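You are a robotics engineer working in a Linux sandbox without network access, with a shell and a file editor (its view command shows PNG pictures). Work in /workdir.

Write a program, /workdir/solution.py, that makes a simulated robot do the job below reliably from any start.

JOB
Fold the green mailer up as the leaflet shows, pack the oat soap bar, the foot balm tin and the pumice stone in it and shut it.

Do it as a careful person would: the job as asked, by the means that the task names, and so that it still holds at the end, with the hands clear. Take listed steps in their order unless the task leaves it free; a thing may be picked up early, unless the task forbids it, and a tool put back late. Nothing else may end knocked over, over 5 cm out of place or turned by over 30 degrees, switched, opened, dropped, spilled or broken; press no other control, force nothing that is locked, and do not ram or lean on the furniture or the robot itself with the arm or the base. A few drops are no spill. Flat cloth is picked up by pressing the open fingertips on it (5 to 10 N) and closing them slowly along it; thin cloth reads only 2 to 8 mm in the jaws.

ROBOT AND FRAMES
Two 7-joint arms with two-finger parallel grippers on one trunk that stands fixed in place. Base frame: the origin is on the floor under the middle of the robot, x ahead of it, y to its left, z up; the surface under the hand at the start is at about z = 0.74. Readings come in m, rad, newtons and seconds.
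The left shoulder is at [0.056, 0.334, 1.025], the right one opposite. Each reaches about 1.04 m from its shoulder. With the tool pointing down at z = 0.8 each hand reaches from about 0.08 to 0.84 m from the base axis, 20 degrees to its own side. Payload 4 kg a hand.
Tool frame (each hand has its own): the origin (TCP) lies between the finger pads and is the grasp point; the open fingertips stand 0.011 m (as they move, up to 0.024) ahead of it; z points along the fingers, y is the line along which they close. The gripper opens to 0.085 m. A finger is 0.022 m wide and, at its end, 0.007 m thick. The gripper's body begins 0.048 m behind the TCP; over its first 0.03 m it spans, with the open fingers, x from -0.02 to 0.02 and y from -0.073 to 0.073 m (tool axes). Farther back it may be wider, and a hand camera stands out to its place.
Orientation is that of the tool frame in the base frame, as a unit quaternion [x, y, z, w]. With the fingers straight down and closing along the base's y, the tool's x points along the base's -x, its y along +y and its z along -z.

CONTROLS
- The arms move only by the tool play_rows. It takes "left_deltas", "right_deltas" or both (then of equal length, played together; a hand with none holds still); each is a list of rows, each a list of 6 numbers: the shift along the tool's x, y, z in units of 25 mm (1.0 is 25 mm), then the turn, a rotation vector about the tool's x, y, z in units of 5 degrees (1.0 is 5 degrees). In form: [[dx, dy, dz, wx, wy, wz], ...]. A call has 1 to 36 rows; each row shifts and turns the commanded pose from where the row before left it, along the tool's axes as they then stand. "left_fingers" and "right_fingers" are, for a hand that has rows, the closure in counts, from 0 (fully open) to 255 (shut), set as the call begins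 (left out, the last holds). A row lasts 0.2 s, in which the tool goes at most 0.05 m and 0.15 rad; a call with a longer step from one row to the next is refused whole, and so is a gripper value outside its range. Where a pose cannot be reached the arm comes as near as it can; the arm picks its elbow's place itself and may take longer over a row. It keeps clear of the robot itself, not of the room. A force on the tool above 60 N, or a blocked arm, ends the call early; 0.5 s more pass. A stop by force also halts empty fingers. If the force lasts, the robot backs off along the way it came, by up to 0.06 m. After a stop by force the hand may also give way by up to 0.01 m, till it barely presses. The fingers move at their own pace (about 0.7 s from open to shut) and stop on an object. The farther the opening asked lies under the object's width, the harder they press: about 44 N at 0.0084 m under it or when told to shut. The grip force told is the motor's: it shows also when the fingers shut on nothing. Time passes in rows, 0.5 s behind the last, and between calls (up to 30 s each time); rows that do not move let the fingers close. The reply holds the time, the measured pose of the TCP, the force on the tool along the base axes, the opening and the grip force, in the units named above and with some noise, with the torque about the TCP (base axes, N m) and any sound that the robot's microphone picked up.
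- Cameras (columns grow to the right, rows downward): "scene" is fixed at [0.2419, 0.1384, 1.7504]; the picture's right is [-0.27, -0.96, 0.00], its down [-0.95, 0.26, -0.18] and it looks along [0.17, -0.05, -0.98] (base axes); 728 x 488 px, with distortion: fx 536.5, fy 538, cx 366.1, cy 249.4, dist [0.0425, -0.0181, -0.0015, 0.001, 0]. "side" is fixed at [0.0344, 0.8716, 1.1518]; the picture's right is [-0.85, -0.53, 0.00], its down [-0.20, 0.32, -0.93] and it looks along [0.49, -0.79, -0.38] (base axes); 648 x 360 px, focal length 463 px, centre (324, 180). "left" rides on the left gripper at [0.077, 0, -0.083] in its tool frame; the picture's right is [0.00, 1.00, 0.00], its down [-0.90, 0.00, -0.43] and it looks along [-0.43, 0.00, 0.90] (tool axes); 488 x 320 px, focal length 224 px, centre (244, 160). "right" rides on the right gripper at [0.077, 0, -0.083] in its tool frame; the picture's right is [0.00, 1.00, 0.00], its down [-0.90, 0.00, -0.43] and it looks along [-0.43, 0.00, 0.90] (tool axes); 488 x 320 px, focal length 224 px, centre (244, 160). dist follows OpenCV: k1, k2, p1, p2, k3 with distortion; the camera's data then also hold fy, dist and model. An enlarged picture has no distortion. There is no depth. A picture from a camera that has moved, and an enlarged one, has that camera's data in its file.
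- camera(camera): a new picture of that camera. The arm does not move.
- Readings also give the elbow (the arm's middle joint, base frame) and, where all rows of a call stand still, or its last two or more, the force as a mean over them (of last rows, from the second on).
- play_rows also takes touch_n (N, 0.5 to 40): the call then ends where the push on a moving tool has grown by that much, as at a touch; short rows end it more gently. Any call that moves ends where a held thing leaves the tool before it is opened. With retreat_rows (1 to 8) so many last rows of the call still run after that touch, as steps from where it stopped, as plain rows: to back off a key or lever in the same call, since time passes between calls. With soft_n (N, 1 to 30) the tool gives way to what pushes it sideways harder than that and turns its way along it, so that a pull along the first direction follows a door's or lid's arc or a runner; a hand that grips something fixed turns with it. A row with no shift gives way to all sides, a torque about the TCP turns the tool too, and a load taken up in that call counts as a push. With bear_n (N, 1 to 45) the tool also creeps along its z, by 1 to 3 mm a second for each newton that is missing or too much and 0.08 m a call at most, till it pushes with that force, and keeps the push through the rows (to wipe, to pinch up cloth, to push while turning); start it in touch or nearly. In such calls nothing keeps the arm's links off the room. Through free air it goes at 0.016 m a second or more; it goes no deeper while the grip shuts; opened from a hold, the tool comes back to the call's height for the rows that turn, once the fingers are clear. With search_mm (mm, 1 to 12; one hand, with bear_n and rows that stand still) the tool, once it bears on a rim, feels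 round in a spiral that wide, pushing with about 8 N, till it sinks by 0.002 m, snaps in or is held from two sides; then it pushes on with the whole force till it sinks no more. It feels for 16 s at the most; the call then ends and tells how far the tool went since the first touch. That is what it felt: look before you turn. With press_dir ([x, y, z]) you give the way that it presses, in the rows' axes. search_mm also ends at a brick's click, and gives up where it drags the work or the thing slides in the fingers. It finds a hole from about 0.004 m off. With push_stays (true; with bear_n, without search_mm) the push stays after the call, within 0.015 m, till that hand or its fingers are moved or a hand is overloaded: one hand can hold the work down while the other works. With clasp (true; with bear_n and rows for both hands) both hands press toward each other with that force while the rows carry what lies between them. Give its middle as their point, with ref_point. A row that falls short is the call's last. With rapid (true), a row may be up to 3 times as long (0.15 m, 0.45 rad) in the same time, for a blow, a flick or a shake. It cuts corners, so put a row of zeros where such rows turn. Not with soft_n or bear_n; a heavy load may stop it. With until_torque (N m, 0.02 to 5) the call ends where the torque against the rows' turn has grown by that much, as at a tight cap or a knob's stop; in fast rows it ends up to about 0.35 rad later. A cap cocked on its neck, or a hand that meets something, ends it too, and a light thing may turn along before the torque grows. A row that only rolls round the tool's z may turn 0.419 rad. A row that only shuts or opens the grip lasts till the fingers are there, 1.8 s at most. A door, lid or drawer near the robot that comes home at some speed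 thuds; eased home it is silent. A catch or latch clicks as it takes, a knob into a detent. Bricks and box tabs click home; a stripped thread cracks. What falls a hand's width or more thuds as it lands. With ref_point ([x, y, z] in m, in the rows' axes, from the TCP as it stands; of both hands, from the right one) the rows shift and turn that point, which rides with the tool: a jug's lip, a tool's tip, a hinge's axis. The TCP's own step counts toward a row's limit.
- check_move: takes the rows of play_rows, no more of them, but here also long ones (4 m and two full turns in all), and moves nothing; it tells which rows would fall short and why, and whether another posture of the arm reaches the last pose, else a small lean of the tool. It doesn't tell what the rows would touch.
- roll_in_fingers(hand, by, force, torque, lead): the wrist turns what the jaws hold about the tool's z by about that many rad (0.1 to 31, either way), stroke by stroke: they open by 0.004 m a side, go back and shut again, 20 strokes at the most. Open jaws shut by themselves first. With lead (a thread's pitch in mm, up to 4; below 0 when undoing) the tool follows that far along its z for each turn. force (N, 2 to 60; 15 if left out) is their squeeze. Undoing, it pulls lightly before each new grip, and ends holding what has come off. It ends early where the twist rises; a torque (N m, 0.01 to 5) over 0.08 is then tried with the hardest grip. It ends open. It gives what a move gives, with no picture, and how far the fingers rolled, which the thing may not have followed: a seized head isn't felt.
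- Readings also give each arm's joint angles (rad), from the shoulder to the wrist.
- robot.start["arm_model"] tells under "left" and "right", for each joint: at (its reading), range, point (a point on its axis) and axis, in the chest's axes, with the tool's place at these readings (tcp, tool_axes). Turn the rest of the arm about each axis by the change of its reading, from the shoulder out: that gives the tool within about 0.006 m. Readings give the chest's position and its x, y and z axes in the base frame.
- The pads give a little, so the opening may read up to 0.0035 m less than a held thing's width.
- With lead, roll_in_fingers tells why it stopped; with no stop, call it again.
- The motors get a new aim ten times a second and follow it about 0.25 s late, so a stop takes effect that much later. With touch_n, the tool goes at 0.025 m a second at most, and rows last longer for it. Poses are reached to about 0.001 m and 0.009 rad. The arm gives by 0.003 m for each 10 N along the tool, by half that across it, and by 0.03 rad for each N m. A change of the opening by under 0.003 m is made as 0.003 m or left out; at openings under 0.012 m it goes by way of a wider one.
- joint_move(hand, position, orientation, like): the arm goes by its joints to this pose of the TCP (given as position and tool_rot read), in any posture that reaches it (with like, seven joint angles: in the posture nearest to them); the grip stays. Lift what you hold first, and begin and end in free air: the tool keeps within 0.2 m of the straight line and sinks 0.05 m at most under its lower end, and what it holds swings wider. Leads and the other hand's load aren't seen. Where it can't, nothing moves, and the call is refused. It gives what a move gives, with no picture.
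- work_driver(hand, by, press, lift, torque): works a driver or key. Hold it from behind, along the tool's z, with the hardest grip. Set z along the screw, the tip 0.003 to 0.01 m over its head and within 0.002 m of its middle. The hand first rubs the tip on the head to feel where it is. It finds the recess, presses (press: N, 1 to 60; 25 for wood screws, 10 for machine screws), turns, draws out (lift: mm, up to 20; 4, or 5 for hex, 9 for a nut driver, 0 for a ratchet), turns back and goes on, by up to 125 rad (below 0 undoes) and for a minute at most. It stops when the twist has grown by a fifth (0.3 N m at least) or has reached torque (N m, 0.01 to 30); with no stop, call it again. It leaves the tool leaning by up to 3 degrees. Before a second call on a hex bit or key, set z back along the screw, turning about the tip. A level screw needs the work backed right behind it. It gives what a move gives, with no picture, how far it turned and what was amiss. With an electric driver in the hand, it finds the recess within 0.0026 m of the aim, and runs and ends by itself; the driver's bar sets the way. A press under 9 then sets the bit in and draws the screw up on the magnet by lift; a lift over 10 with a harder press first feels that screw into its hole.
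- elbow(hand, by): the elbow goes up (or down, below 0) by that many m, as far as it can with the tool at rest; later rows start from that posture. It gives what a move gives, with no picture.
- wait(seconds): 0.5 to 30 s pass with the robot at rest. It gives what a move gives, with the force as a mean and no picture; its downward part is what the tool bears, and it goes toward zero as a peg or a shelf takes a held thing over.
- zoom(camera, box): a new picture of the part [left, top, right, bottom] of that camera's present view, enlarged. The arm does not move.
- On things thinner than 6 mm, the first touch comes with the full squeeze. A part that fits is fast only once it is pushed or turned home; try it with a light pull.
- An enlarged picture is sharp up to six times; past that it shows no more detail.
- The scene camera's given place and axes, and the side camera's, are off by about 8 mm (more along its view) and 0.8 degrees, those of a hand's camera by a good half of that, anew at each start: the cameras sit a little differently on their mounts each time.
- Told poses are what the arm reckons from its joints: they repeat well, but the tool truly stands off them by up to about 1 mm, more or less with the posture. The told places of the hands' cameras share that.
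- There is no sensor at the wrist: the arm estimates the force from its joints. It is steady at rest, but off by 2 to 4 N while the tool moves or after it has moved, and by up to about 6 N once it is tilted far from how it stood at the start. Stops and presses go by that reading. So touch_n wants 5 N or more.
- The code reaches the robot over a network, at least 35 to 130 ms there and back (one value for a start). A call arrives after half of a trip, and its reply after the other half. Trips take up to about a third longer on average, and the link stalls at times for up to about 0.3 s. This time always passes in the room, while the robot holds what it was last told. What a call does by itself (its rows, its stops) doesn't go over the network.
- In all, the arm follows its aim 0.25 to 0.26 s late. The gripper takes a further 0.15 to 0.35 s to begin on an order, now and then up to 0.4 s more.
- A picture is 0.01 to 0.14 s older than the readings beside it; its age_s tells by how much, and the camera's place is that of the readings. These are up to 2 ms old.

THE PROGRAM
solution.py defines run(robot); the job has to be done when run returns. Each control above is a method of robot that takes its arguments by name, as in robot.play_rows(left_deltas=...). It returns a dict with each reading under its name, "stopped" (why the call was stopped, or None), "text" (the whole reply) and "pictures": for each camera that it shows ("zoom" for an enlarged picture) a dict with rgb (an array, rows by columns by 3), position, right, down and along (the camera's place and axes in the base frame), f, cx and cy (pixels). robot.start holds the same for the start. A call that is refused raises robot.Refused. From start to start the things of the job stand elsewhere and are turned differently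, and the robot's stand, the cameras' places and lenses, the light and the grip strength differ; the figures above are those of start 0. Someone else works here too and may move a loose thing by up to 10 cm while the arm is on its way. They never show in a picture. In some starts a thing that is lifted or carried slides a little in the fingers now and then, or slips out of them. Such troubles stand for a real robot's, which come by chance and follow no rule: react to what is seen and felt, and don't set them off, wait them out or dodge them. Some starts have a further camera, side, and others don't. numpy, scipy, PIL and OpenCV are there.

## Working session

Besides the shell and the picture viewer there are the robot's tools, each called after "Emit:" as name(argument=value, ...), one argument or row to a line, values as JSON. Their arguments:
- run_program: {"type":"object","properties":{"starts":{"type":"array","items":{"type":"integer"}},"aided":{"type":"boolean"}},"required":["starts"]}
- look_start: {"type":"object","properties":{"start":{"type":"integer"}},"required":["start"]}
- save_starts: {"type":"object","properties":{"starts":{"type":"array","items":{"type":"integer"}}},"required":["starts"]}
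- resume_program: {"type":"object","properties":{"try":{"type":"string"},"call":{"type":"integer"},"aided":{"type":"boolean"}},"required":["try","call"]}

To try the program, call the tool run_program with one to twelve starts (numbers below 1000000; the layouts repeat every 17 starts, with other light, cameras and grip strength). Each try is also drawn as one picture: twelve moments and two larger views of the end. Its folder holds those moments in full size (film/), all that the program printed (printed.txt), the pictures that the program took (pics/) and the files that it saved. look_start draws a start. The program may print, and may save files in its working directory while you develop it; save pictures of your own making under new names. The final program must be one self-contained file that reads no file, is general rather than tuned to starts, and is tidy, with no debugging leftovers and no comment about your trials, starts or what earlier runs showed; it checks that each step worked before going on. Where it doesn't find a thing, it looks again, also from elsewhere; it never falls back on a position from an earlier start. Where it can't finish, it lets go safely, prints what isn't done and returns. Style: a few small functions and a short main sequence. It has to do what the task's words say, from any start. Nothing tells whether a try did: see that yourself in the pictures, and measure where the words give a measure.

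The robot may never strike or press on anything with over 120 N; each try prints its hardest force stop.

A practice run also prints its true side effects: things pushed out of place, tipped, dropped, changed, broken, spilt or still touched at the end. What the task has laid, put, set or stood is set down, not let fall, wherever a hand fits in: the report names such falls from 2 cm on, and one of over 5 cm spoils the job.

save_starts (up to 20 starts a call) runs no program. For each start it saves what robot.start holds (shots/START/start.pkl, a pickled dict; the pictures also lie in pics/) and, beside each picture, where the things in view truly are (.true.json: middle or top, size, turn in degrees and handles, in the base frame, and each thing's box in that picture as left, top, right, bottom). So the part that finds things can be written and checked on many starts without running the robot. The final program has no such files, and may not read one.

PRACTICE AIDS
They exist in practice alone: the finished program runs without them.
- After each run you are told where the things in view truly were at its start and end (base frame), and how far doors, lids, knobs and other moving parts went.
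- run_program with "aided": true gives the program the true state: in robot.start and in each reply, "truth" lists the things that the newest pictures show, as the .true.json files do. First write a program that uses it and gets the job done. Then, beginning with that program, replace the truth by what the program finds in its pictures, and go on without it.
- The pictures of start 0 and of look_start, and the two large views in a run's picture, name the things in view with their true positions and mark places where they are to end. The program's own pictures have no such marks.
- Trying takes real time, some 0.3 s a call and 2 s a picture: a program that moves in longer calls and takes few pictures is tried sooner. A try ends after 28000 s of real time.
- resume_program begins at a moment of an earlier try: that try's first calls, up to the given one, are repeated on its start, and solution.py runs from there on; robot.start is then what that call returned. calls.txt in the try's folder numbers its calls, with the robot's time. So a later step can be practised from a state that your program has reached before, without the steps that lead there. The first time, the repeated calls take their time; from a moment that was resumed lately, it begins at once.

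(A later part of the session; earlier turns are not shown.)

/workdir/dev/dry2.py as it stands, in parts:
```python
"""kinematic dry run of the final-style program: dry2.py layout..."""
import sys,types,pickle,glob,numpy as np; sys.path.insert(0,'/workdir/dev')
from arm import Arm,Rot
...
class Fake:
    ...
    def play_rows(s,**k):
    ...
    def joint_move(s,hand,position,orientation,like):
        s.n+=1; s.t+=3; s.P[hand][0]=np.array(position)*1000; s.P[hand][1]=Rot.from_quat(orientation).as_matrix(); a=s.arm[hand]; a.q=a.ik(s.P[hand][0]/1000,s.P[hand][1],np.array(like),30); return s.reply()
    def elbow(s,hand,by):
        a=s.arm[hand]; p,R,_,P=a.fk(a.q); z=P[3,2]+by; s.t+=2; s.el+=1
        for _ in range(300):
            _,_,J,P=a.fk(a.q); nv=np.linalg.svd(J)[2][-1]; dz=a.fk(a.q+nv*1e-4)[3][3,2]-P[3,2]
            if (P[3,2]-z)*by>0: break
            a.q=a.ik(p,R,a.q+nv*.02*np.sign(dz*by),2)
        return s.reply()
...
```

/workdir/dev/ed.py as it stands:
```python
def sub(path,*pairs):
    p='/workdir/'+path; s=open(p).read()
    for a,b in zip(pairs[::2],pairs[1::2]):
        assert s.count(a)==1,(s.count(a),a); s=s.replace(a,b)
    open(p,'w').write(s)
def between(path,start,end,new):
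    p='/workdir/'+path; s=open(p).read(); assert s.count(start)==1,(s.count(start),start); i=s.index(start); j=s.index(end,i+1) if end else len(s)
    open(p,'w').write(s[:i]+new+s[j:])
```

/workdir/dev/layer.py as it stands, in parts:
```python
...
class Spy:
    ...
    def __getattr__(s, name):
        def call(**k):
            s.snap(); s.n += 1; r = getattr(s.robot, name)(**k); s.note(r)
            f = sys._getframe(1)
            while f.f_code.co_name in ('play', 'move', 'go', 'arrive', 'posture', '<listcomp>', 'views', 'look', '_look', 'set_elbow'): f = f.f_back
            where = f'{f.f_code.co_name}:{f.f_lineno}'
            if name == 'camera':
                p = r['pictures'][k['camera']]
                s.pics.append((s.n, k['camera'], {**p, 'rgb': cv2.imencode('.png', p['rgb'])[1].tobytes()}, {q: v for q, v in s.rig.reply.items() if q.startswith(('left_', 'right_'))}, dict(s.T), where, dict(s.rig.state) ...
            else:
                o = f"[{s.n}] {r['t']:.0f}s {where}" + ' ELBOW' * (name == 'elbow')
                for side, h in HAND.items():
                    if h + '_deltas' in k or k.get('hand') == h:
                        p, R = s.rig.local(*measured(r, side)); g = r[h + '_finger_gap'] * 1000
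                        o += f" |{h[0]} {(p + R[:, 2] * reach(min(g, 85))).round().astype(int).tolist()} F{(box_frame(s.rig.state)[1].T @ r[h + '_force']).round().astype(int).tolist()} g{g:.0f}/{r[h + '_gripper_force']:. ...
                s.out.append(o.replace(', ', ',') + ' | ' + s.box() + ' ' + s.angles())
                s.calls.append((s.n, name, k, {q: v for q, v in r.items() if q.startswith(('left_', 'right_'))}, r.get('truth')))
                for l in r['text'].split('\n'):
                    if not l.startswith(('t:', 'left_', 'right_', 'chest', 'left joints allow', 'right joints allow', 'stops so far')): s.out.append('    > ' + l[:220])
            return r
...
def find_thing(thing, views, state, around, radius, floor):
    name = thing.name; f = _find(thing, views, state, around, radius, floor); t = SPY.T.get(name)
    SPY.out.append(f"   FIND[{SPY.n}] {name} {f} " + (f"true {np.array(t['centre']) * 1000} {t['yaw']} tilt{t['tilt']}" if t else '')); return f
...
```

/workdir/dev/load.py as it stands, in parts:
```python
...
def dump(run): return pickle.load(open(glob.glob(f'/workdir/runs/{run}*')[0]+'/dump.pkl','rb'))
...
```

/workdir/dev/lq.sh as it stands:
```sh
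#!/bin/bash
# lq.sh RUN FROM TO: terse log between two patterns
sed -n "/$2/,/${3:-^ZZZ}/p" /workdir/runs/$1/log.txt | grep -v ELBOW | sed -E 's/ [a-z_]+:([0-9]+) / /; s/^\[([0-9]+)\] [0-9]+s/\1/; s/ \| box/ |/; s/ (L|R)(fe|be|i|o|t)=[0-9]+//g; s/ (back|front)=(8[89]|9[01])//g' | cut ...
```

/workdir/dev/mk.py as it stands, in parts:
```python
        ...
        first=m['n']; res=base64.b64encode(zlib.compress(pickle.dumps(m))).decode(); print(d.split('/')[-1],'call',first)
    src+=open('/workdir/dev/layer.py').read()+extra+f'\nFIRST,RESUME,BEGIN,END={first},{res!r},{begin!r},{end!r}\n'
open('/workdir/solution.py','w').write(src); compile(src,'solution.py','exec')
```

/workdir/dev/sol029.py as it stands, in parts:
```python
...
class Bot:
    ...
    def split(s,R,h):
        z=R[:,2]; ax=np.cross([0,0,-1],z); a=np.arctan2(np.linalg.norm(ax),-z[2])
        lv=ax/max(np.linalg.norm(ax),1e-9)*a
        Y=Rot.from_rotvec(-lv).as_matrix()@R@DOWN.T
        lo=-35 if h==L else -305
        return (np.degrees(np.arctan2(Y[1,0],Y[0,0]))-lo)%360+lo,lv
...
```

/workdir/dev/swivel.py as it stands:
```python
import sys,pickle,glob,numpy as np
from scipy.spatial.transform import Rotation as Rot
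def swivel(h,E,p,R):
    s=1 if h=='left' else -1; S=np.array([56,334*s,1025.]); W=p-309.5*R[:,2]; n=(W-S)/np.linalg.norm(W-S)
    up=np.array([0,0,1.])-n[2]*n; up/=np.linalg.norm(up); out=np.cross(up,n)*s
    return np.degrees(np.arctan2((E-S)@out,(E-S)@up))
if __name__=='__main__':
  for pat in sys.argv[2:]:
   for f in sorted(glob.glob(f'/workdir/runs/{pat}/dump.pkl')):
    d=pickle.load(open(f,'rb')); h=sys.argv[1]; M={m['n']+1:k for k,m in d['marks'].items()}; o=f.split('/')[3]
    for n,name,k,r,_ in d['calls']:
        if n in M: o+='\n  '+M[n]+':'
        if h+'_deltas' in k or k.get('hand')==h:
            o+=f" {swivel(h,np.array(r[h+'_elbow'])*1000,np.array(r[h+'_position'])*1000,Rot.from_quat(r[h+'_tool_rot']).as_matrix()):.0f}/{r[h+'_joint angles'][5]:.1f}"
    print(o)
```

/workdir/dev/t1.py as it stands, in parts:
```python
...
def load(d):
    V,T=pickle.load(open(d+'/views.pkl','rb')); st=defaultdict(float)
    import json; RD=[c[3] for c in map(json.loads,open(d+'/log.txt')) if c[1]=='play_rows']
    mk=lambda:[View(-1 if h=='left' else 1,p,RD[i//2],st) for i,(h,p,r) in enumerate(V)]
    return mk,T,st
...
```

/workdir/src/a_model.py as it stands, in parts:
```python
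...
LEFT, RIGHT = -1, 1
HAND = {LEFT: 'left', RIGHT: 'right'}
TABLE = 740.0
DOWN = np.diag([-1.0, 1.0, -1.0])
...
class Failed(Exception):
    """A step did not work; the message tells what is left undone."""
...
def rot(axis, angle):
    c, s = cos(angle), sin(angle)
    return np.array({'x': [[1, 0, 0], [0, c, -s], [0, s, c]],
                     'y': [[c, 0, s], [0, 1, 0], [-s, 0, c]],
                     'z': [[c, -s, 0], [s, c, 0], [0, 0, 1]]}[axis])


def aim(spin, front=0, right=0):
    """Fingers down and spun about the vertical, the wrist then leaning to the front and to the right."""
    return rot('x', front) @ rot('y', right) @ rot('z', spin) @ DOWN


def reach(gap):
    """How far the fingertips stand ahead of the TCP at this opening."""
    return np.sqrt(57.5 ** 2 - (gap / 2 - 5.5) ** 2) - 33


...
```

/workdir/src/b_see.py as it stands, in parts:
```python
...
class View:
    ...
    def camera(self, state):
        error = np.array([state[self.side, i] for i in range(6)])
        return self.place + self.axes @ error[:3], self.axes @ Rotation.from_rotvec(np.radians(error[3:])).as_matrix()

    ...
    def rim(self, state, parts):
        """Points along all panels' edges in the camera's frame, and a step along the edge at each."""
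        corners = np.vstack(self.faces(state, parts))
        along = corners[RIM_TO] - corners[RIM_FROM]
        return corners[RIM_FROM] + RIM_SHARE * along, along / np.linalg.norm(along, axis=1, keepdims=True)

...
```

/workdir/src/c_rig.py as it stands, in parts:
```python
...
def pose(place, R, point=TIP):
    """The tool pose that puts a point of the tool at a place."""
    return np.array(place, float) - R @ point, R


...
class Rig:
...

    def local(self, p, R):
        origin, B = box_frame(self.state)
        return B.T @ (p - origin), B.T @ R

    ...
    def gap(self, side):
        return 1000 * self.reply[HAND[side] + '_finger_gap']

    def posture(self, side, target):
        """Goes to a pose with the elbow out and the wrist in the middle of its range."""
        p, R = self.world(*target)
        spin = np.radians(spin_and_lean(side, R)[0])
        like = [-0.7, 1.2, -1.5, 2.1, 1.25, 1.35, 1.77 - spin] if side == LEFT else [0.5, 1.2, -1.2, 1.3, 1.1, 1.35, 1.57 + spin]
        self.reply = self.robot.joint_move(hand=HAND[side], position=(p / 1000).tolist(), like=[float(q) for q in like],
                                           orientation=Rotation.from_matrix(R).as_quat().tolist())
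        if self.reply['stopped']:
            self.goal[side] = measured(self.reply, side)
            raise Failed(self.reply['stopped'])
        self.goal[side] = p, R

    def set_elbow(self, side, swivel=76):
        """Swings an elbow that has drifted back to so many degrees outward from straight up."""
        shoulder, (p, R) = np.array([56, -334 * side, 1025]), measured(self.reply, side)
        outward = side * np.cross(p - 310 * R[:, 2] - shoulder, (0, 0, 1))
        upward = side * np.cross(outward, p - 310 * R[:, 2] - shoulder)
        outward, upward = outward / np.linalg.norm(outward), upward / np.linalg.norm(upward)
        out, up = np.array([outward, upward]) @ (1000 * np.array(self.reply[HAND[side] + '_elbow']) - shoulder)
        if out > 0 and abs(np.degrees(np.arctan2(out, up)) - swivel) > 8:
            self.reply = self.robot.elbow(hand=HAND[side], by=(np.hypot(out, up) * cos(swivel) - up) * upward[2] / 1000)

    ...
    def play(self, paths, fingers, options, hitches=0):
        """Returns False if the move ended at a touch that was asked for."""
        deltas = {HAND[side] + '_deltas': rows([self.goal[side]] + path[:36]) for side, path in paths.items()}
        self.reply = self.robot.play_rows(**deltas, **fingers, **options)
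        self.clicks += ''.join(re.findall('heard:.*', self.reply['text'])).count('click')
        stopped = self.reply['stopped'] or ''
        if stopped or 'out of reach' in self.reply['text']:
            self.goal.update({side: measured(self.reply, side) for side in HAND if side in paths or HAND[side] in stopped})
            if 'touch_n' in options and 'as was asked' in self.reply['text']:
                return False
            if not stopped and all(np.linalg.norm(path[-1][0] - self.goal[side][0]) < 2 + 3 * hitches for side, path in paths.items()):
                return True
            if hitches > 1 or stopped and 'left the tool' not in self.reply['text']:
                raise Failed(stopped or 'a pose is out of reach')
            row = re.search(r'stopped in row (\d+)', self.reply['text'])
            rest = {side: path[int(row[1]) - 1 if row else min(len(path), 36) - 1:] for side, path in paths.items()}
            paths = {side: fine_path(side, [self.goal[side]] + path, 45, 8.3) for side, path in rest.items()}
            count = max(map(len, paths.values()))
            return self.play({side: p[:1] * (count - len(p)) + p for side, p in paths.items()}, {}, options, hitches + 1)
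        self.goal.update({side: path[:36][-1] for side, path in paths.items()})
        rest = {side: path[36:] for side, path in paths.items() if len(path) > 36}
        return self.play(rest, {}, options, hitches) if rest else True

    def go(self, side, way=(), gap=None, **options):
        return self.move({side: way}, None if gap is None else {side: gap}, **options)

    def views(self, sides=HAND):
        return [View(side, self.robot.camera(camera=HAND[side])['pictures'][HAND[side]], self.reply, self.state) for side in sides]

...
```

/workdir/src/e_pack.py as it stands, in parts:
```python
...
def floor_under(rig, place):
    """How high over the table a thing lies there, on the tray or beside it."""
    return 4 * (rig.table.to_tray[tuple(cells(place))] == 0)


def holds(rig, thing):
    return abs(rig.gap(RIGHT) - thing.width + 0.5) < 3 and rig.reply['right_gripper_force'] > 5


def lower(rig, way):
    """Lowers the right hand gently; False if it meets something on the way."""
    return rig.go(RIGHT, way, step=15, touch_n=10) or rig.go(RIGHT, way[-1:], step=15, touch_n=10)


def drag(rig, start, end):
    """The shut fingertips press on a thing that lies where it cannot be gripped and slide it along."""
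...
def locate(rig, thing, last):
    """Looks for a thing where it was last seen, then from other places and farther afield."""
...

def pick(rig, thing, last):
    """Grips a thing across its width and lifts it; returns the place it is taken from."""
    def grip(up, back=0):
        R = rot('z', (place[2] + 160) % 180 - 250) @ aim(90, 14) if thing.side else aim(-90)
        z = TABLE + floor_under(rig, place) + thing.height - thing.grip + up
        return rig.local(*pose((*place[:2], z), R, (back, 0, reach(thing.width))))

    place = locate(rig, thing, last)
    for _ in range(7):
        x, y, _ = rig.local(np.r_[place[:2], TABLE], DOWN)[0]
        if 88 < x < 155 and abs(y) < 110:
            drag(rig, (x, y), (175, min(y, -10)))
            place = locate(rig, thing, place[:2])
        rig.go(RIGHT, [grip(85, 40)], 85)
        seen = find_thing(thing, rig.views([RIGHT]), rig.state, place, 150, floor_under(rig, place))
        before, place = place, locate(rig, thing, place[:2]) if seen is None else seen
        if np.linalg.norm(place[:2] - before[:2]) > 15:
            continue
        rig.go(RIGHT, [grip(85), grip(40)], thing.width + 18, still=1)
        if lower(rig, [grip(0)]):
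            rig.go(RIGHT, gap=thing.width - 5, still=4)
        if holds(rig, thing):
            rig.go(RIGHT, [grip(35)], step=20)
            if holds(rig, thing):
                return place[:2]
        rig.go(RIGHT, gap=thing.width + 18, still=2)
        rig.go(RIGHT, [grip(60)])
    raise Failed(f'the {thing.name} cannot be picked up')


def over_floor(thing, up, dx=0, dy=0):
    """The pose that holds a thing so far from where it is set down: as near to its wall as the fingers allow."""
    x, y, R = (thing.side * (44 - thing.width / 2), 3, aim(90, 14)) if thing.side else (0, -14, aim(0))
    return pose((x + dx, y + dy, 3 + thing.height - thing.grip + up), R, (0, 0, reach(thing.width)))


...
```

```bash
cd /workdir; for d in runs/03[0-9]* runs/04*; do if grep -q '== roll_left_wall' $d/log.txt 2>/dev/null && grep -q '== finish_box' $d/log.txt; then echo -n "$(basename $d):$(grep -o 'click' <(grep 'heard' $d/log.txt) | wc -l) "; fi; done; echo; grep -h heard runs/0[234]*/log.txt | sort | uniq -c
```

```text
035_start12:4 036_start12:4 037_start1:4 037_start13:4 037_start3:4 037_start4:4 037_start9:4 038_start19:4 038_start22:4 038_start23:4 038_start24:4 038_start25:4 038_start27:4 039_start11:4 039_start14:4 039_start15:4 039_start16:4 039_start19:4 039_start23:4 039_start25:4 039_start27:4 040_start0:4 040_start14:4 040_start2:4 040_start3:4 040_start7:4 040_start8:4 
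     55     > heard: click, click
      3     > heard: thud
```

```bash
cd /workdir; W=170 dev/lq.sh 039_start11 '== pack' '== bend' | grep -v LOOK | head -90
```

```text
== pack
187 |r [376,-16,178] F[1,-2,3] g85/0 | 445,211,-90 lid=1 tuck=1
   FIND[189] pumice stone [ 508. -139.   87.] true [ 509. -140.  755.] -92.0 tilt0
190 |r [386,57,115] F[2,0,2] g85/0 | 445,212,-90 lid=1 tuck=1
   FIND[191] pumice stone [ 509. -140.   88.] true [ 509. -140.  755.] -92.0 tilt0
192 |r [351,61,52] F[2,1,1] g58/0 | 445,212,-90 lid=1 tuck=1
193 |r [350,61,12] F[2,0,1] g58/0 | 445,212,-90 lid=1 tuck=1
194 |r [350,61,9] F[1,-1,0] g40/24 | 445,212,-90 lid=1 tuck=1
195 |r [350,61,44] F[3,0,1] g40/24 | 445,212,-90 lid=1 tuck=1
196 |r [150,-7,88] F[1,-1,-1] g40/24 | 445,212,-90 lid=1 tuck=1
197 |r [-21,-2,88] F[1,-3,1] g40/25 | 445,211,-90 lid=1 tuck=1
198 |r [-22,3,9] F[0,0,1] g40/24 | 445,212,-90 lid=1 tuck=1
199 |r [-22,3,9] F[0,0,1] g44/0 | 445,212,-90 tuck=1
200 |r [-22,-1,39] F[2,-1,-1] g44/0 | 445,212,-90 tuck=1
201 |r [12,3,34] F[0,1,1] g0/27 | 445,211,-90
202 |r [-18,2,10] F[2,1,2] g0/27 | 445,212,-90 tuck=1
203 |r [-11,2,60] F[2,-1,1] g0/27 | 445,211,-90 tuck=1
204 |r [0,-5,105] F[-1,-1,1] g0/27 | 445,211,-90 tuck=1
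207 |r [376,-14,180] F[0,1,1] g85/0 | 445,212,-90 tuck=1
   FIND[208] oat soap bar [ 353. -134.   88.] true [ 353. -134.  755.] -92.0 tilt0
209 |r [382,-94,116] F[1,1,0] g85/0 | 445,212,-90 tuck=1
   FIND[210] oat soap bar [ 353. -133.   88.] true [ 353. -134.  755.] -92.0 tilt0
211 |r [342,-93,54] F[0,1,0] g62/0 | 445,212,-90 tuck=1
212 |r [343,-93,14] F[1,1,1] g62/0 | 445,211,-90 tuck=1
213 |r [344,-93,11] F[1,0,1] g43/19 | 445,211,-90 tuck=1
214 |r [343,-93,46] F[0,1,0] g43/19 | 445,211,-90 tuck=1
215 |r [149,-7,89] F[1,0,1] g43/19 | 445,211,-90 tuck=1
216 |r [22,-3,89] F[2,0,2] g43/19 | 445,211,-90 tuck=1
217 |r [21,3,9] F[0,0,2] g43/19 | 446,212,-90 tuck=1
218 |r [22,3,11] F[1,0,3] g48/0 | 446,211,-90 tuck=1
219 |r [22,-2,40] F[2,0,0] g48/0 | 446,211,-90 tuck=1
220 |r [-14,2,34] F[1,-1,1] g0/28 | 446,212,-90 tuck=1
221 |r [15,3,11] F[2,0,0] g0/28 | 446,211,-90
222 |r [7,3,61] F[0,1,0] g0/28 | 446,211,-90 tuck=1
223 |r [0,-5,106] F[0,-1,0] g0/28 | 446,211,-90 tuck=1
226 |r [375,-16,180] F[1,0,0] g85/0 | 446,212,-90 tuck=1
   FIND[227] foot balm tin [ 431. -137.    0.] true [ 431. -137.  754.] -92.0 tilt0
228 |r [387,-17,111] F[0,-1,2] g85/0 | 446,212,-90 tuck=1
   FIND[229] foot balm tin [ 431. -137.    0.] true [ 431. -137.  754.] -92.0 tilt0
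230 |r [347,-17,60] F[0,1,2] g66/0 | 446,212,-90 tuck=1
231 |r [347,-17,20] F[1,-1,2] g66/0 | 446,212,-90 tuck=1
232 |r [347,-17,16] F[1,-1,3] g48/22 | 446,212,-90 tuck=1
233 |r [347,-17,52] F[2,-1,-1] g48/22 | 446,212,-90 tuck=1
234 |r [151,-25,93] F[0,0,1] g43/0 | 446,211,-90 tuck=1
    > stopped in row 6 (right hand): the held thing left the tool; the commanded pose is now the measured one
235 |r [150,-24,94] F[2,0,1] g43/0 | 446,211,-90 tuck=1
236 |r [373,-17,179] F[0,1,0] g85/0 | 446,212,-90 tuck=1
   FIND[237] foot balm tin None true [412.  32. 751.] -84.0 tilt0
238 |r [356,6,228] F[1,0,1] g85/0 | 446,212,-90 tuck=1
   FIND[239] foot balm tin [411.  28.   0.] true [412.  32. 751.] -84.0 tilt0
240 |r [222,-36,107] F[1,0,1] g85/0 | 446,212,-90 tuck=1
   FIND[241] foot balm tin [412.  31.   0.] true [412.  32. 751.] -84.0 tilt0
242 |r [179,-35,55] F[1,0,1] g66/0 | 446,211,-90 tuck=1
243 |r [179,-36,15] F[-2,1,2] g66/0 | 446,211,-90 tuck=1
244 |r [179,-35,11] F[-1,0,1] g48/20 | 446,211,-90 tuck=1
245 |r [180,-35,46] F[0,-1,1] g48/20 | 446,211,-90 tuck=1
246 |r [150,-24,94] F[0,0,0] g48/19 | 446,211,-90 tuck=1
247 |r [44,-18,92] F[1,-2,0] g44/0 | 446,211,-90 tuck=1
    > stopped in row 3 (right hand): the held thing left the tool; the commanded pose is now the measured one
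248 |r [-1,-14,94] F[2,-1,1] g44/0 | 446,211,-90
249 |r [204,-35,180] F[0,-2,2] g85/0 | 446,211,-90
   FIND[251] foot balm tin [423.  69.   0.] true [422.  70. 751.] -78.0 tilt0
252 |r [181,-23,106] F[1,-2,3] g85/0 | 446,211,-90
   FIND[253] foot balm tin [423.  70.   0.] true [422.  70. 751.] -78.0 tilt0
254 |r [140,-23,55] F[2,0,1] g66/0 | 446,211,-90
255 |r [141,-24,15] F[-1,1,3] g66/0 | 446,211,-90
256 |r [141,-24,11] F[-1,1,3] g47/20 | 446,211,-90
257 |r [140,-24,47] F[1,-1,0] g47/20 | 446,211,-90
258 |r [150,-24,94] F[1,0,0] g47/20 | 446,211,-90
259 |r [-2,-14,93] F[1,-1,2] g47/19 | 446,211,-90
260 |r [-2,-14,15] F[1,0,2] g47/19 | 446,211,-90
261 |r [-2,-14,16] F[-1,2,0] g52/0 | 444,211,-90 lid=1
262 |r [-2,-18,96] F[1,0,2] g52/0 | 445,211,-90 lid=1
263 |r [0,-5,105] F[2,0,1] g0/34 | 446,211,-90
== bend_tuck
```

```bash
cd /workdir; cat > dev/jumps.py <<'E'
import pickle,sys,glob,numpy as np
for d in sorted(glob.glob('runs/*')):
    if d.split('/')[1][:3] < sys.argv[1]: continue
    try: D=pickle.load(open(d+'/dump.pkl','rb'))
    except Exception: continue
    last={}; out=[]
    for n,name,k,r,T in D['calls']:
        for t in T or []:
            if 'centre' not in t or t['name'].startswith('green mailer '): continue
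            c=np.array(t['centre'])*1000
            if t['name'] in last:
                c0,n0,near0=last[t['name']]
                near=min(np.linalg.norm(np.array(r[h+'_position'])*1000-c) for h in('left','right'))
                lim=200 if 'mailer' in t['name'] else 110
                if np.linalg.norm(c-c0)>20 and (near>lim and near0>lim): out.append(f"{t['name'][:9]}[{n0}-{n}]{c0[:2].round()}->{c[:2].round()}")
            else: near=min(np.linalg.norm(np.array(r[h+'_position'])*1000-c) for h in('left','right'))
            last[t['name']]=(c,n,near)
    if out: print(d.split('/')[1],*out)
E
python3 dev/jumps.py 020 | cut -c1-260
```

```text
038_start23 oat soap [249-250][447. 158.]->[418. 175.] foot balm[249-250][427. 211.]->[411. 230.]
038_start25 oat soap [292-293][488. 170.]->[473. 153.] foot balm[292-293][457. 222.]->[443. 207.] pumice st[292-293][470. 279.]->[456. 264.] oat soap [293-296][473. 153.]->[511. 177.] pumice st[293-296][456. 264.]->[500. 291.] oat soap [298-301][511. 177.]->[5
040_start7 pumice st[211-212][561. -37.]->[561. -60.] pumice st[220-221][560. -61.]->[559. -61.] pumice st[221-222][559. -61.]->[561. -42.] pumice st[222-223][561. -42.]->[486. -47.]
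```

```bash
cd /workdir; cat > dev/jumps.py <<'E'
import pickle,sys,glob,numpy as np
seen=set()
for d in sorted(glob.glob('runs/*')):
    try: D=pickle.load(open(d+'/dump.pkl','rb'))
    except Exception: continue
    if 'calls' not in D: continue
    last={}; out=[]; low=0; held=0
    for n,name,k,r,T in D['calls']:
        z=min(r[h+'_position'][2] for h in('left','right'))*1000
        if z<800: low=n
        if r['right_gripper_force']>5 and 30<r['right_finger_gap']*1000<55 : held=n
        for t in T or []:
            if 'centre' not in t or t['name'].startswith('green mailer '): continue
            c=np.array(t['centre'])*1000
            if t['name'] in last:
                c0,n0=last[t['name']]
                if np.linalg.norm(c-c0)>12 and (low<n0 if 'mailer' in t['name'] else held<n0 and c0[1]<50): out.append(f"{t['name'][:9]}[{n0}-{n}]{c0[:2].round()}->{c[:2].round()}")
            last[t['name']]=(c,n)
    if 'survey' in D['marks']: seen.add(int(d.split('start')[1]))
    if out: print(d.split('/')[1],*out)
print(sorted(seen))
E
python3 dev/jumps.py | cut -c1-260
```

```text
036_start12 foot balm[233-235][ 455. -176.]->[ 409. -141.]
037_start1 pumice st[20-21][486. -57.]->[493. -67.]
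038_start23 green mai[249-250][441. 210.]->[427. 224.]
038_start25 green mai[283-284][467. 213.]->[475. 222.] green mai[292-293][472. 222.]->[457. 207.] green mai[293-296][457. 207.]->[499. 233.] green mai[298-301][499. 233.]->[545. 262.]
040_start3 foot balm[292-294][ 610. -187.]->[ 569. -144.]
040_start7 foot balm[211-212][483. -38.]->[483. -63.] pumice st[211-212][561. -37.]->[561. -60.] foot balm[256-257][437. -36.]->[409. -22.]
[0, 1, 2, 3, 4, 7, 8, 9, 11, 12, 13, 14, 15, 16, 19, 22, 23, 24, 25, 27]
```

```bash
cd /workdir; cat dev/ed.py; cat > /tmp/g.py <<'E'
import pickle,glob,numpy as np
o={44:[],40:[],48:[]}
for d in sorted(glob.glob('runs/03[6-9]*')+glob.glob('runs/04*')):
    try: D=pickle.load(open(d+'/dump.pkl','rb'))
    except Exception: continue
    for n,name,k,r,T in D['calls']:
        g=r['right_finger_gap']*1000
        if r['right_gripper_force']>5 and 34<g<53:
            p=np.array(r['right_position'])
            for t in T or []:
                w={'oat soap bar':44,'pumice stone':40,'foot balm tin':48}.get(t['name'])
                if w and np.linalg.norm(np.array(t['centre'])-p)<0.03: o[w].append(g-w)
for w in o: print(w,len(o[w]),np.percentile(o[w],[0,1,5,50,95,99,100]).round(1))
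E
python3 /tmp/g.py
```

```text
def sub(path,*pairs):
    p='/workdir/'+path; s=open(p).read()
    for a,b in zip(pairs[::2],pairs[1::2]):
        assert s.count(a)==1,(s.count(a),a); s=s.replace(a,b)
    open(p,'w').write(s)
def between(path,start,end,new):
    p='/workdir/'+path; s=open(p).read(); assert s.count(start)==1,(s.count(start),start); i=s.index(start); j=s.index(end,i+1) if end else len(s)
    open(p,'w').write(s[:i]+new+s[j:])
44 119 [-1.2 -1.2 -1.2 -0.8 -0.3  1.9  1.9]
40 115 [-0.1 -0.1 -0.1  0.   1.   3.3  3.3]
48 119 [-0.9 -0.9 -0.7 -0.1  0.1  0.1  0.1]
```

```bash
cd /workdir; cat > /tmp/e.py <<'E'
import sys; sys.path.insert(0,'/workdir/dev')
from ed import *
sub('src/c_rig.py',
"""    def local(self, p, R):""",
"""    def call(self, control, **arguments):
        \"\"\"Uses one of the robot's controls and counts the clicks that are heard meanwhile.\"\"\"
        reply = getattr(self.robot, control)(**arguments)
        self.clicks += ''.join(re.findall('heard:.*', reply['text'])).count('click')
        return reply

    def local(self, p, R):""",
"""        self.reply = self.robot.joint_move(hand=HAND[side], position=(p / 1000).tolist(), like=[float(q) for q in like],
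                                           orientation=Rotation.from_matrix(R).as_quat().tolist())""",
"""        self.reply = self.call('joint_move', hand=HAND[side], position=(p / 1000).tolist(), like=[float(q) for q in like],
                               orientation=Rotation.from_matrix(R).as_quat().tolist())""",
"self.robot.elbow(hand=","self.call('elbow', hand=",
"""        self.reply = self.robot.play_rows(**deltas, **fingers, **options)
        self.clicks += ''.join(re.findall('heard:.*', self.reply['text'])).count('click')
""","""        self.reply = self.call('play_rows', **deltas, **fingers, **options)
""",
"self.robot.camera(camera=HAND[side])","self.call('camera', camera=HAND[side])")
sub('dev/layer.py',"('play', 'move',","('call', 'play', 'move',")
sub('src/e_pack.py',
"""    return abs(rig.gap(RIGHT) - thing.width + 0.5) < 3 and""","""    return -3.5 < rig.gap(RIGHT) - thing.width < 1.4 and""")
between('src/e_pack.py','def pick(rig, thing, last):','def over_floor(', '''def make_room(rig, thing, place, blocked):
    """Slides a bar out of the lane beside the box, or a thing that blocked the fingers away from the tray's rim.
    Returns its new place."""
    at, tray = (rig.local(np.r_[p[:2], TABLE], DOWN)[0][:2] for p in (place, rig.table.tray))
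    if thing.side and 88 < at[0] < 155 and abs(at[1]) < 85:
        drag(rig, at, (118, -98))
    elif blocked:
        inward = (tray - at) / max(np.linalg.norm(tray - at), 15)
        drag(rig, at, at + inward * (15 if floor_under(rig, place) else -20))
    else:
        return place
    return locate(rig, thing, place[:2])


def pick(rig, thing, last):
    """Grips a thing across its width and lifts it; returns the place it is taken from."""
    def grip(up, back=0):
        R = rot('z', (place[2] + 160) % 180 - 250) @ aim(90, 14) if thing.side else aim(-90)
        z = TABLE + floor_under(rig, place) + thing.height - thing.grip + up
        return rig.local(*pose((*place[:2], z), R, (back, 0, reach(thing.width))))

    place, blocked = locate(rig, thing, last), False
    for _ in range(8):
        before = make_room(rig, thing, place, blocked)
        place, blocked = before, False
        rig.go(RIGHT, [grip(85, 40)], 85)
        place = find_thing(thing, rig.views([RIGHT]), rig.state, before, 150, floor_under(rig, before))
        place = locate(rig, thing, before[:2]) if place is None else place
        if np.linalg.norm(place[:2] - before[:2]) > 15:
            continue
        rig.go(RIGHT, [grip(85), grip(40)], thing.width + 18, still=1)
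        blocked = not lower(rig, [grip(0)])
        if not blocked:
            rig.go(RIGHT, gap=thing.width - 5, still=4)
            blocked = rig.gap(RIGHT) > thing.width + 1.4
        if holds(rig, thing):
            rig.go(RIGHT, [grip(35)], step=20)
            if holds(rig, thing):
                return place[:2]
        rig.go(RIGHT, gap=thing.width + 18, still=2)
        rig.go(RIGHT, [grip(60)])
    raise Failed(f'the {thing.name} cannot be picked up')


''')
E
python3 /tmp/e.py; python3 dev/mk.py dev; cat dev/dry2.py | head -60
```

```text
"""kinematic dry run of the final-style program: dry2.py layout..."""
import sys,types,pickle,glob,numpy as np; sys.path.insert(0,'/workdir/dev')
from arm import Arm,Rot
from swivel import swivel
from collections import defaultdict
np.set_printoptions(precision=2,suppress=True,linewidth=200)
src=''.join(open(f).read() for f in sorted(glob.glob('/workdir/src/*.py')))
m=types.ModuleType('m'); exec(compile(src,'/workdir/solution.py','exec'),m.__dict__)
TB=pickle.load(open('/workdir/dev/tables.pkl','rb'))
class Fake:
    class Refused(Exception): pass
    def __init__(s):
        D=np.diag([-1.,1,-1]); s.P={'left':[np.array([513,360,1030.]),D.copy(),85],'right':[np.array([531,-113,1013.]),D.copy(),85]}
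        s.arm={h:Arm(h) for h in s.P}; s.Q={h:[] for h in s.P}; s.t=0; s.n=0; s.el=0; s.step=''; s.start=s.reply(); s.pics=0
    def reply(s):
        r={'left_force':[0,0,30],'right_force':[0,0,30],'text':'heard: click','stopped':None,'t':s.t,'pictures':{}}
        for h,(p,R,g) in s.P.items(): r.update({h+'_position':p/1000,h+'_tool_rot':Rot.from_matrix(R).as_quat(),h+'_finger_gap':max(g,2)/1000,h+'_force':[0,0,0],h+'_gripper_force':20,h+'_elbow':s.arm[h].fk(s.arm[h].q)[3][3]})
        return r
    def play_rows(s,**k):
        s.n+=1
        for h in s.P:
            if h+'_fingers' in k: s.P[h][2]=85*(1-k[h+'_fingers']/255); assert 0<=k[h+'_fingers']<=255
        n=len(k.get('left_deltas') or k['right_deltas']); s.t+=.2*n+.6; assert 0<n<=36
        for i in range(n):
            for h,v in s.P.items():
                if h+'_deltas' in k:
                    assert len(k[h+'_deltas'])==n
                    d=np.array(k[h+'_deltas'][i]); assert np.linalg.norm(d[:3])<=2 and np.linalg.norm(d[3:])*5<=8.59,(s.step,d)
                    v[0]=v[0]+v[1]@d[:3]*25; v[1]=v[1]@Rot.from_rotvec(np.radians(d[3:]*5)).as_matrix()
                    a=s.arm[h]; a.q=a.ik(v[0]/1000,v[1],n=8); e=np.linalg.norm(a.fk(a.q)[0]*1000-v[0])
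                    bad=[f'j{j+1}={a.q[j]:.2f}' for j in range(7) if not a.rng[j,0]+.04<a.q[j]<a.rng[j,1]-.04]+[f'err{e:.0f}']*int(e>1); sw=swivel(h,a.fk(a.q)[3][3]*1000,v[0],v[1]); bad+=[f'sw={sw:.0f}']*int(sw<15 or sw>110)+[f'w0={a.q[5]:.2f}']*int(a.q[5]<.05)
                    if bad: s.Q[h].append((s.step,s.n,bad))
        return s.reply()
    def joint_move(s,hand,position,orientation,like):
        s.n+=1; s.t+=3; s.P[hand][0]=np.array(position)*1000; s.P[hand][1]=Rot.from_quat(orientation).as_matrix(); a=s.arm[hand]; a.q=a.ik(s.P[hand][0]/1000,s.P[hand][1],np.array(like),30); return s.reply()
    def elbow(s,hand,by):
        a=s.arm[hand]; p,R,_,P=a.fk(a.q); z=P[3,2]+by; s.t+=2; s.el+=1
        for _ in range(300):
            _,_,J,P=a.fk(a.q); nv=np.linalg.svd(J)[2][-1]; dz=a.fk(a.q+nv*1e-4)[3][3,2]-P[3,2]
            if (P[3,2]-z)*by>0: break
            a.q=a.ik(p,R,a.q+nv*.02*np.sign(dz*by),2)
        return s.reply()
    def __getattr__(s,n): return lambda **k:s.reply()
def views(self,sides=m.HAND): self.robot.pics+=len(sides); return [0]
def look(self,expected=None,sides=m.HAND): self.state.update(expected or {}); return views(self,sides)
m.Rig.views,m.Rig.look=views,look
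m.holds=lambda *a:True; m.contents=lambda *a:0; _it=__import__("itertools").cycle([(50,0),(-50,0),(0,0)]); m.newcomer=lambda *a:next(_it); m.Rig.gap=lambda s,side:5
for L in map(int,sys.argv[1:]):
    tb,st=TB[L] if isinstance(TB[L][0],dict) and 'edge' in TB[L][0] else TB[L][::-1]
    table=m.Table.__new__(m.Table); table.__dict__.update(tb)
    m.find_blank=lambda *a:{k:st[k] for k in('x','y','yaw')}; m.fit=lambda v,s,*a:(s,1); T=m.Table; m.Table=lambda *a:table
    m.find_thing=lambda th,*a:np.r_[table.tray+{'p':(-40,-60),'o':(60,0),'f':(0,60)}[th.name[0]],{'p':30,'o':110,'f':0}[th.name[0]]]
    f=Fake(); rig=m.Rig(f); print('layout',L,'edge',table.edge,'tray',table.tray,'blank',[round(st[k]) for k in('x','y','yaw')],'work',np.array(m.work_places(table)).ravel())
    _np=m.next_place
    def nxt(*a): r=_np(*a); print('   ->',np.round(r),end=''); return r
    m.next_place=nxt
    for step in m.STEPS: f.step=step.__name__; step(rig)
    m.Table=T; m.next_place=_np
    print(f'\n   t={f.t:.0f} calls={f.n} pics={f.pics} elbows={f.el}')
    for h,Q in f.Q.items():
```

```bash
cd /workdir; cat > /tmp/e.py <<'E'
import sys; sys.path.insert(0,'/workdir/dev')
from ed import *
sub('src/e_pack.py',
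"""        before = make_room(rig, thing, place, blocked)
        place, blocked = before, False
        rig.go(RIGHT, [grip(85, 40)], 85)
        place = find_thing(thing, rig.views([RIGHT]), rig.state, before, 150, floor_under(rig, before))
        place = locate(rig, thing, before[:2]) if place is None else place
""","""        before = place = make_room(rig, thing, place, blocked)
        rig.go(RIGHT, [grip(85, 40)], 85)
        seen = find_thing(thing, rig.views([RIGHT]), rig.state, before, 150, floor_under(rig, before))
        place, blocked = locate(rig, thing, before[:2]) if seen is None else seen, False
""")
E
python3 /tmp/e.py; timeout 500 python3 dev/dry2.py 3 2>&1 | tail -8 | cut -c1-300; python3 dev/mk.py final
```

```text
layout 3 edge 372.0 tray [ 612. -188.] blank [559, 157, -29] work [432. 215. 517. 215.]
   -> [472. 215. -55.]   -> [432. 215. -81.]   -> [432. 215. -90.]   -> [517. 215. -90.]
   t=422 calls=205 pics=88 elbows=22
   left {'raise_back': 'j6=2.10@24'}
   right {'fold_wings': 'sw=110@187'}
```

Emit:
run_program(
  starts=[101,102,103,104,105,106,107,108,109,110],
)

```text
start 101: the program ran to its end; ended at 459 s after 318 calls; force stops 0; side effects: none; picture: runs/041_start101/film.png
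truly, at the start (base frame, m): green mailer middle [0.405, 0.21, 0.741], turned -48.0 degrees; oat soap bar middle [0.331, -0.055, 0.755], turned -97.0 degrees; green mailer inside top [0.408, 0.212, 0.743], turned -48.0 degrees; foot balm tin middle [0.408, -0.065, 0.754], turned -97.0 degrees; pumice stone middle [0.486, -0.074, 0.755], turned -97.0 degrees; gift tray middle [0.408, -0.065, 0.746], turned -97.0 degrees; green mailer back wall middle [0.467, 0.265, 0.741], turned to -0.0 degrees (shut 90.0, open 0.0); green mailer left back ear middle [0.394, 0.345, 0.741], turned to 0.0 degrees (shut 90.0, open 0.0); green mailer lid middle [0.528, 0.319, 0.741], turned to -0.0 degrees (shut 90.0, open 0.0); green mailer left lid wing middle [0.463, 0.393, 0.741], turned to 0.0 degrees (shut 90.0, open 0.0); green mailer right inner wall middle [0.525, 0.074, 0.741], turned to 0.0 degrees (shut 90.0, open 0.0); green mailer left outer wall middle [0.327, 0.298, 0.741], turned to -0.0 degrees (shut 90.0, open 0.0); green mailer right front ear middle [0.415, 0.074, 0.741], turned to -0.0 degrees (shut 90.0, open 0.0); green mailer right wall top middle [0.504, 0.097, 0.741], turned to 0.0 degrees (shut 90.0, open 0.0); green mailer left wall top middle [0.305, 0.322, 0.741], turned to 0.0 degrees (shut 90.0, open 0.0); green mailer right back ear middle [0.538, 0.182, 0.741], turned to 0.0 degrees (shut 90.0, open 0.0)
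truly, at the end (base frame, m): green mailer middle [0.475, 0.216, 0.741], turned -83.0 degrees; oat soap bar middle [0.484, 0.166, 0.754], turned 5.0 degrees; green mailer inside top [0.479, 0.217, 0.743], turned -83.0 degrees; foot balm tin middle [0.456, 0.216, 0.754], turned -92.0 degrees; pumice stone middle [0.468, 0.265, 0.754], turned 7.0 degrees; green mailer right wall top middle [0.486, 0.132, 0.799], turned to 92.8 degrees (shut 90.0, open 0.0); green mailer lid middle [0.476, 0.216, 0.799], turned to 89.2 degrees (shut 90.0, open 0.0); green mailer tuck flap middle [0.424, 0.21, 0.773], turned to 90.4 degrees (shut 90.0, open 0.0); green mailer front wall middle [0.421, 0.21, 0.77], turned to 89.3 degrees (shut 90.0, open 0.0); green mailer right lid wing middle [0.485, 0.139, 0.778], turned to 88.9 degrees (shut 90.0, open 0.0); green mailer right front ear middle [0.455, 0.128, 0.769], turned to 89.5 degrees (shut 90.0, open 0.0); green mailer right inner wall middle [0.485, 0.135, 0.771], turned to 86.5 degrees (shut 90.0, open 0.0); green mailer right outer wall middle [0.486, 0.128, 0.771], turned to 89.5 degrees (shut 90.0, open 0.0); green mailer left wall top middle [0.465, 0.301, 0.799], turned to 92.7 degrees (shut 90.0, open 0.0); green mailer right back ear middle [0.515, 0.135, 0.769], turned to 89.5 degrees (shut 90.0, open 0.0); green mailer left outer wall middle [0.464, 0.304, 0.771], turned to 89.5 degrees (shut 90.0, open 0.0)
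truly, parts that move: green mailer back wall turns from 90 (shut) to 0 (open) degrees: -0 at the start, -0 to 91.3 on the way, 91.1 at the end; green mailer left back ear turns from 90 (shut) to 0 (open) degrees: 0 at the start, 0 to 163.4 on the way, 89.5 at the end; green mailer lid turns from 90 (shut) to 0 (open) degrees: -0 at the start, -0 to 89.2 on the way, 89.2 at the end; green mailer left lid wing turns from 90 (shut) to 0 (open) degrees: 0 at the start, -0.8 to 154.4 on the way, 92 at the end; green mailer right inner wall turns from 90 (shut) to 0 (open) degrees: 0 at the start, 0 to 100.2 on the way, 86.5 at the end; green mailer left outer wall turns from 90 (shut) to 0 (open) degrees: -0 at the start, -0 to 90.4 on the way, 89.5 at the end; green mailer right front ear turns from 90 (shut) to 0 (open) degrees: -0 at the start, -0 to 161.2 on the way, 89.5 at the end; green mailer right wall top turns from 90 (shut) to 0 (open) degrees: 0 at the start, 0 to 99.4 on the way, 92.8 at the end
The mailer is folded, packed and shut.

start 102: the program ran to its end; ended at 449 s after 307 calls; force stops 0; side effects: none; picture: runs/041_start102/film.png
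truly, at the start (base frame, m): green mailer middle [0.405, 0.232, 0.741], turned -72.0 degrees; oat soap bar middle [0.469, -0.124, 0.755], turned 89.0 degrees; green mailer inside top [0.409, 0.234, 0.743], turned -72.0 degrees; foot balm tin middle [0.391, -0.122, 0.754], turned 89.0 degrees; pumice stone middle [0.313, -0.12, 0.755], turned 89.0 degrees; gift tray middle [0.391, -0.122, 0.746], turned 89.0 degrees; green mailer right inner wall middle [0.461, 0.059, 0.741], turned to 0.0 degrees (shut 90.0, open 0.0); green mailer back wall middle [0.484, 0.258, 0.741], turned to -0.0 degrees (shut 90.0, open 0.0); green mailer right wall top middle [0.451, 0.09, 0.741], turned to 0.0 degrees (shut 90.0, open 0.0); green mailer left back ear middle [0.45, 0.361, 0.741], turned to 0.0 degrees (shut 90.0, open 0.0); green mailer lid middle [0.562, 0.283, 0.741], turned to -0.0 degrees (shut 90.0, open 0.0); green mailer left outer wall middle [0.369, 0.344, 0.741], turned to -0.0 degrees (shut 90.0, open 0.0); green mailer left lid wing middle [0.533, 0.376, 0.741], turned to 0.0 degrees (shut 90.0, open 0.0); green mailer right back ear middle [0.516, 0.154, 0.741], turned to 0.0 degrees (shut 90.0, open 0.0); green mailer left wall top middle [0.36, 0.375, 0.741], turned to 0.0 degrees (shut 90.0, open 0.0); green mailer right outer wall middle [0.441, 0.12, 0.741], turned to -0.0 degrees (shut 90.0, open 0.0)
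truly, at the end (base frame, m): green mailer middle [0.439, 0.212, 0.741], turned -84.0 degrees; oat soap bar middle [0.445, 0.163, 0.754], turned -174.0 degrees; green mailer inside top [0.443, 0.213, 0.743], turned -84.0 degrees; foot balm tin middle [0.42, 0.212, 0.754], turned 94.0 degrees; pumice stone middle [0.438, 0.261, 0.754], turned -175.0 degrees; green mailer right wall top middle [0.448, 0.128, 0.799], turned to 92.6 degrees (shut 90.0, open 0.0); green mailer lid middle [0.439, 0.212, 0.799], turned to 89.3 degrees (shut 90.0, open 0.0); green mailer tuck flap middle [0.388, 0.207, 0.773], turned to 90.3 degrees (shut 90.0, open 0.0); green mailer front wall middle [0.385, 0.207, 0.77], turned to 89.2 degrees (shut 90.0, open 0.0); green mailer right lid wing middle [0.447, 0.135, 0.778], turned to 88.9 degrees (shut 90.0, open 0.0); green mailer right front ear middle [0.417, 0.125, 0.769], turned to 89.5 degrees (shut 90.0, open 0.0); green mailer right inner wall middle [0.447, 0.131, 0.771], turned to 86.7 degrees (shut 90.0, open 0.0); green mailer right outer wall middle [0.448, 0.124, 0.771], turned to 89.5 degrees (shut 90.0, open 0.0); green mailer left wall top middle [0.43, 0.297, 0.8], turned to 87.2 degrees (shut 90.0, open 0.0); green mailer right back ear middle [0.477, 0.131, 0.769], turned to 89.5 degrees (shut 90.0, open 0.0); green mailer left lid wing middle [0.431, 0.289, 0.778], turned to 88.9 degrees (shut 90.0, open 0.0)
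truly, parts that move: green mailer right inner wall turns from 90 (shut) to 0 (open) degrees: 0 at the start, 0 to 108.7 on the way, 86.7 at the end; green mailer back wall turns from 90 (shut) to 0 (open) degrees: -0 at the start, -0 to 91.3 on the way, 91.2 at the end; green mailer right wall top turns from 90 (shut) to 0 (open) degrees: 0 at the start, 0 to 93.9 on the way, 92.6 at the end; green mailer left back ear turns from 90 (shut) to 0 (open) degrees: 0 at the start, 0 to 160.1 on the way, 89.5 at the end; green mailer lid turns from 90 (shut) to 0 (open) degrees: -0 at the start, -1 to 89.3 on the way, 89.3 at the end; green mailer left outer wall turns from 90 (shut) to 0 (open) degrees: -0 at the start, -0 to 90.4 on the way, 89.5 at the end; green mailer left lid wing turns from 90 (shut) to 0 (open) degrees: 0 at the start, -0.8 to 149.8 on the way, 88.9 at the end; green mailer right back ear turns from 90 (shut) to 0 (open) degrees: 0 at the start, 0 to 161.2 on the way, 89.5 at the end
The mailer is folded, packed and shut.

start 103: the program ran to its end; ended at 96 s after 58 calls; force stops 0; side effects: none; picture: runs/041_start103/film.png
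truly, at the start (base frame, m): green mailer middle [0.368, 0.275, 0.741], turned -120.0 degrees; oat soap bar middle [0.339, -0.006, 0.755], turned -109.0 degrees; green mailer inside top [0.372, 0.273, 0.743], turned -120.0 degrees; foot balm tin middle [0.413, -0.032, 0.754], turned -109.0 degrees; pumice stone middle [0.486, -0.058, 0.755], turned -109.0 degrees; green mailer left inner wall middle [0.459, 0.432, 0.741], turned to 0.0 degrees (shut 90.0, open 0.0); green mailer left wall top middle [0.443, 0.405, 0.741], turned to 0.0 degrees (shut 90.0, open 0.0); green mailer left outer wall middle [0.427, 0.377, 0.741], turned to -0.0 degrees (shut 90.0, open 0.0); green mailer left back ear middle [0.493, 0.328, 0.741], turned to 0.0 degrees (shut 90.0, open 0.0); gift tray middle [0.413, -0.032, 0.746], turned -109.0 degrees; green mailer left front ear middle [0.352, 0.41, 0.741], turned to -0.0 degrees (shut 90.0, open 0.0); green mailer left lid wing middle [0.56, 0.277, 0.741], turned to 0.0 degrees (shut 90.0, open 0.0); green mailer right lid wing middle [0.462, 0.107, 0.741], turned to 0.0 degrees (shut 90.0, open 0.0); green mailer back wall middle [0.44, 0.233, 0.741], turned to -0.0 degrees (shut 90.0, open 0.0); green mailer front wall middle [0.297, 0.317, 0.741], turned to 0.0 degrees (shut 90.0, open 0.0); green mailer right back ear middle [0.384, 0.14, 0.741], turned to 0.0 degrees (shut 90.0, open 0.0)
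truly, at the end (base frame, m): green mailer middle [0.405, 0.3, 0.741], turned -88.0 degrees; oat soap bar middle [0.342, -0.006, 0.755], turned -110.0 degrees; green mailer inside top [0.409, 0.3, 0.743], turned -88.0 degrees; foot balm tin middle [0.416, -0.033, 0.754], turned -110.0 degrees; pumice stone middle [0.489, -0.06, 0.755], turned -110.0 degrees; green mailer tuck flap middle [0.642, 0.306, 0.777], turned to 0.6 degrees (shut 90.0, open 0.0); green mailer front wall middle [0.322, 0.297, 0.742], turned to 1.1 degrees (shut 90.0, open 0.0); green mailer right front ear middle [0.326, 0.189, 0.742], turned to 0.0 degrees (shut 90.0, open 0.0); green mailer lid middle [0.567, 0.304, 0.758], turned to 10.7 degrees (shut 90.0, open 0.0); mailer leaflet middle [0.845, 0.277, 0.873], turned -77.0 degrees; green mailer right outer wall middle [0.408, 0.182, 0.742], turned to 0.4 degrees (shut 90.0, open 0.0); green mailer left lid wing middle [0.565, 0.402, 0.758], turned to 0.0 degrees (shut 90.0, open 0.0); green mailer right wall top middle [0.409, 0.15, 0.742], turned to 0.2 degrees (shut 90.0, open 0.0); green mailer left front ear middle [0.32, 0.406, 0.742], turned to 0.0 degrees (shut 90.0, open 0.0); green mailer right inner wall middle [0.41, 0.118, 0.742], turned to -0.0 degrees (shut 90.0, open 0.0); green mailer right lid wing middle [0.571, 0.206, 0.758], turned to 0.0 degrees (shut 90.0, open 0.0)
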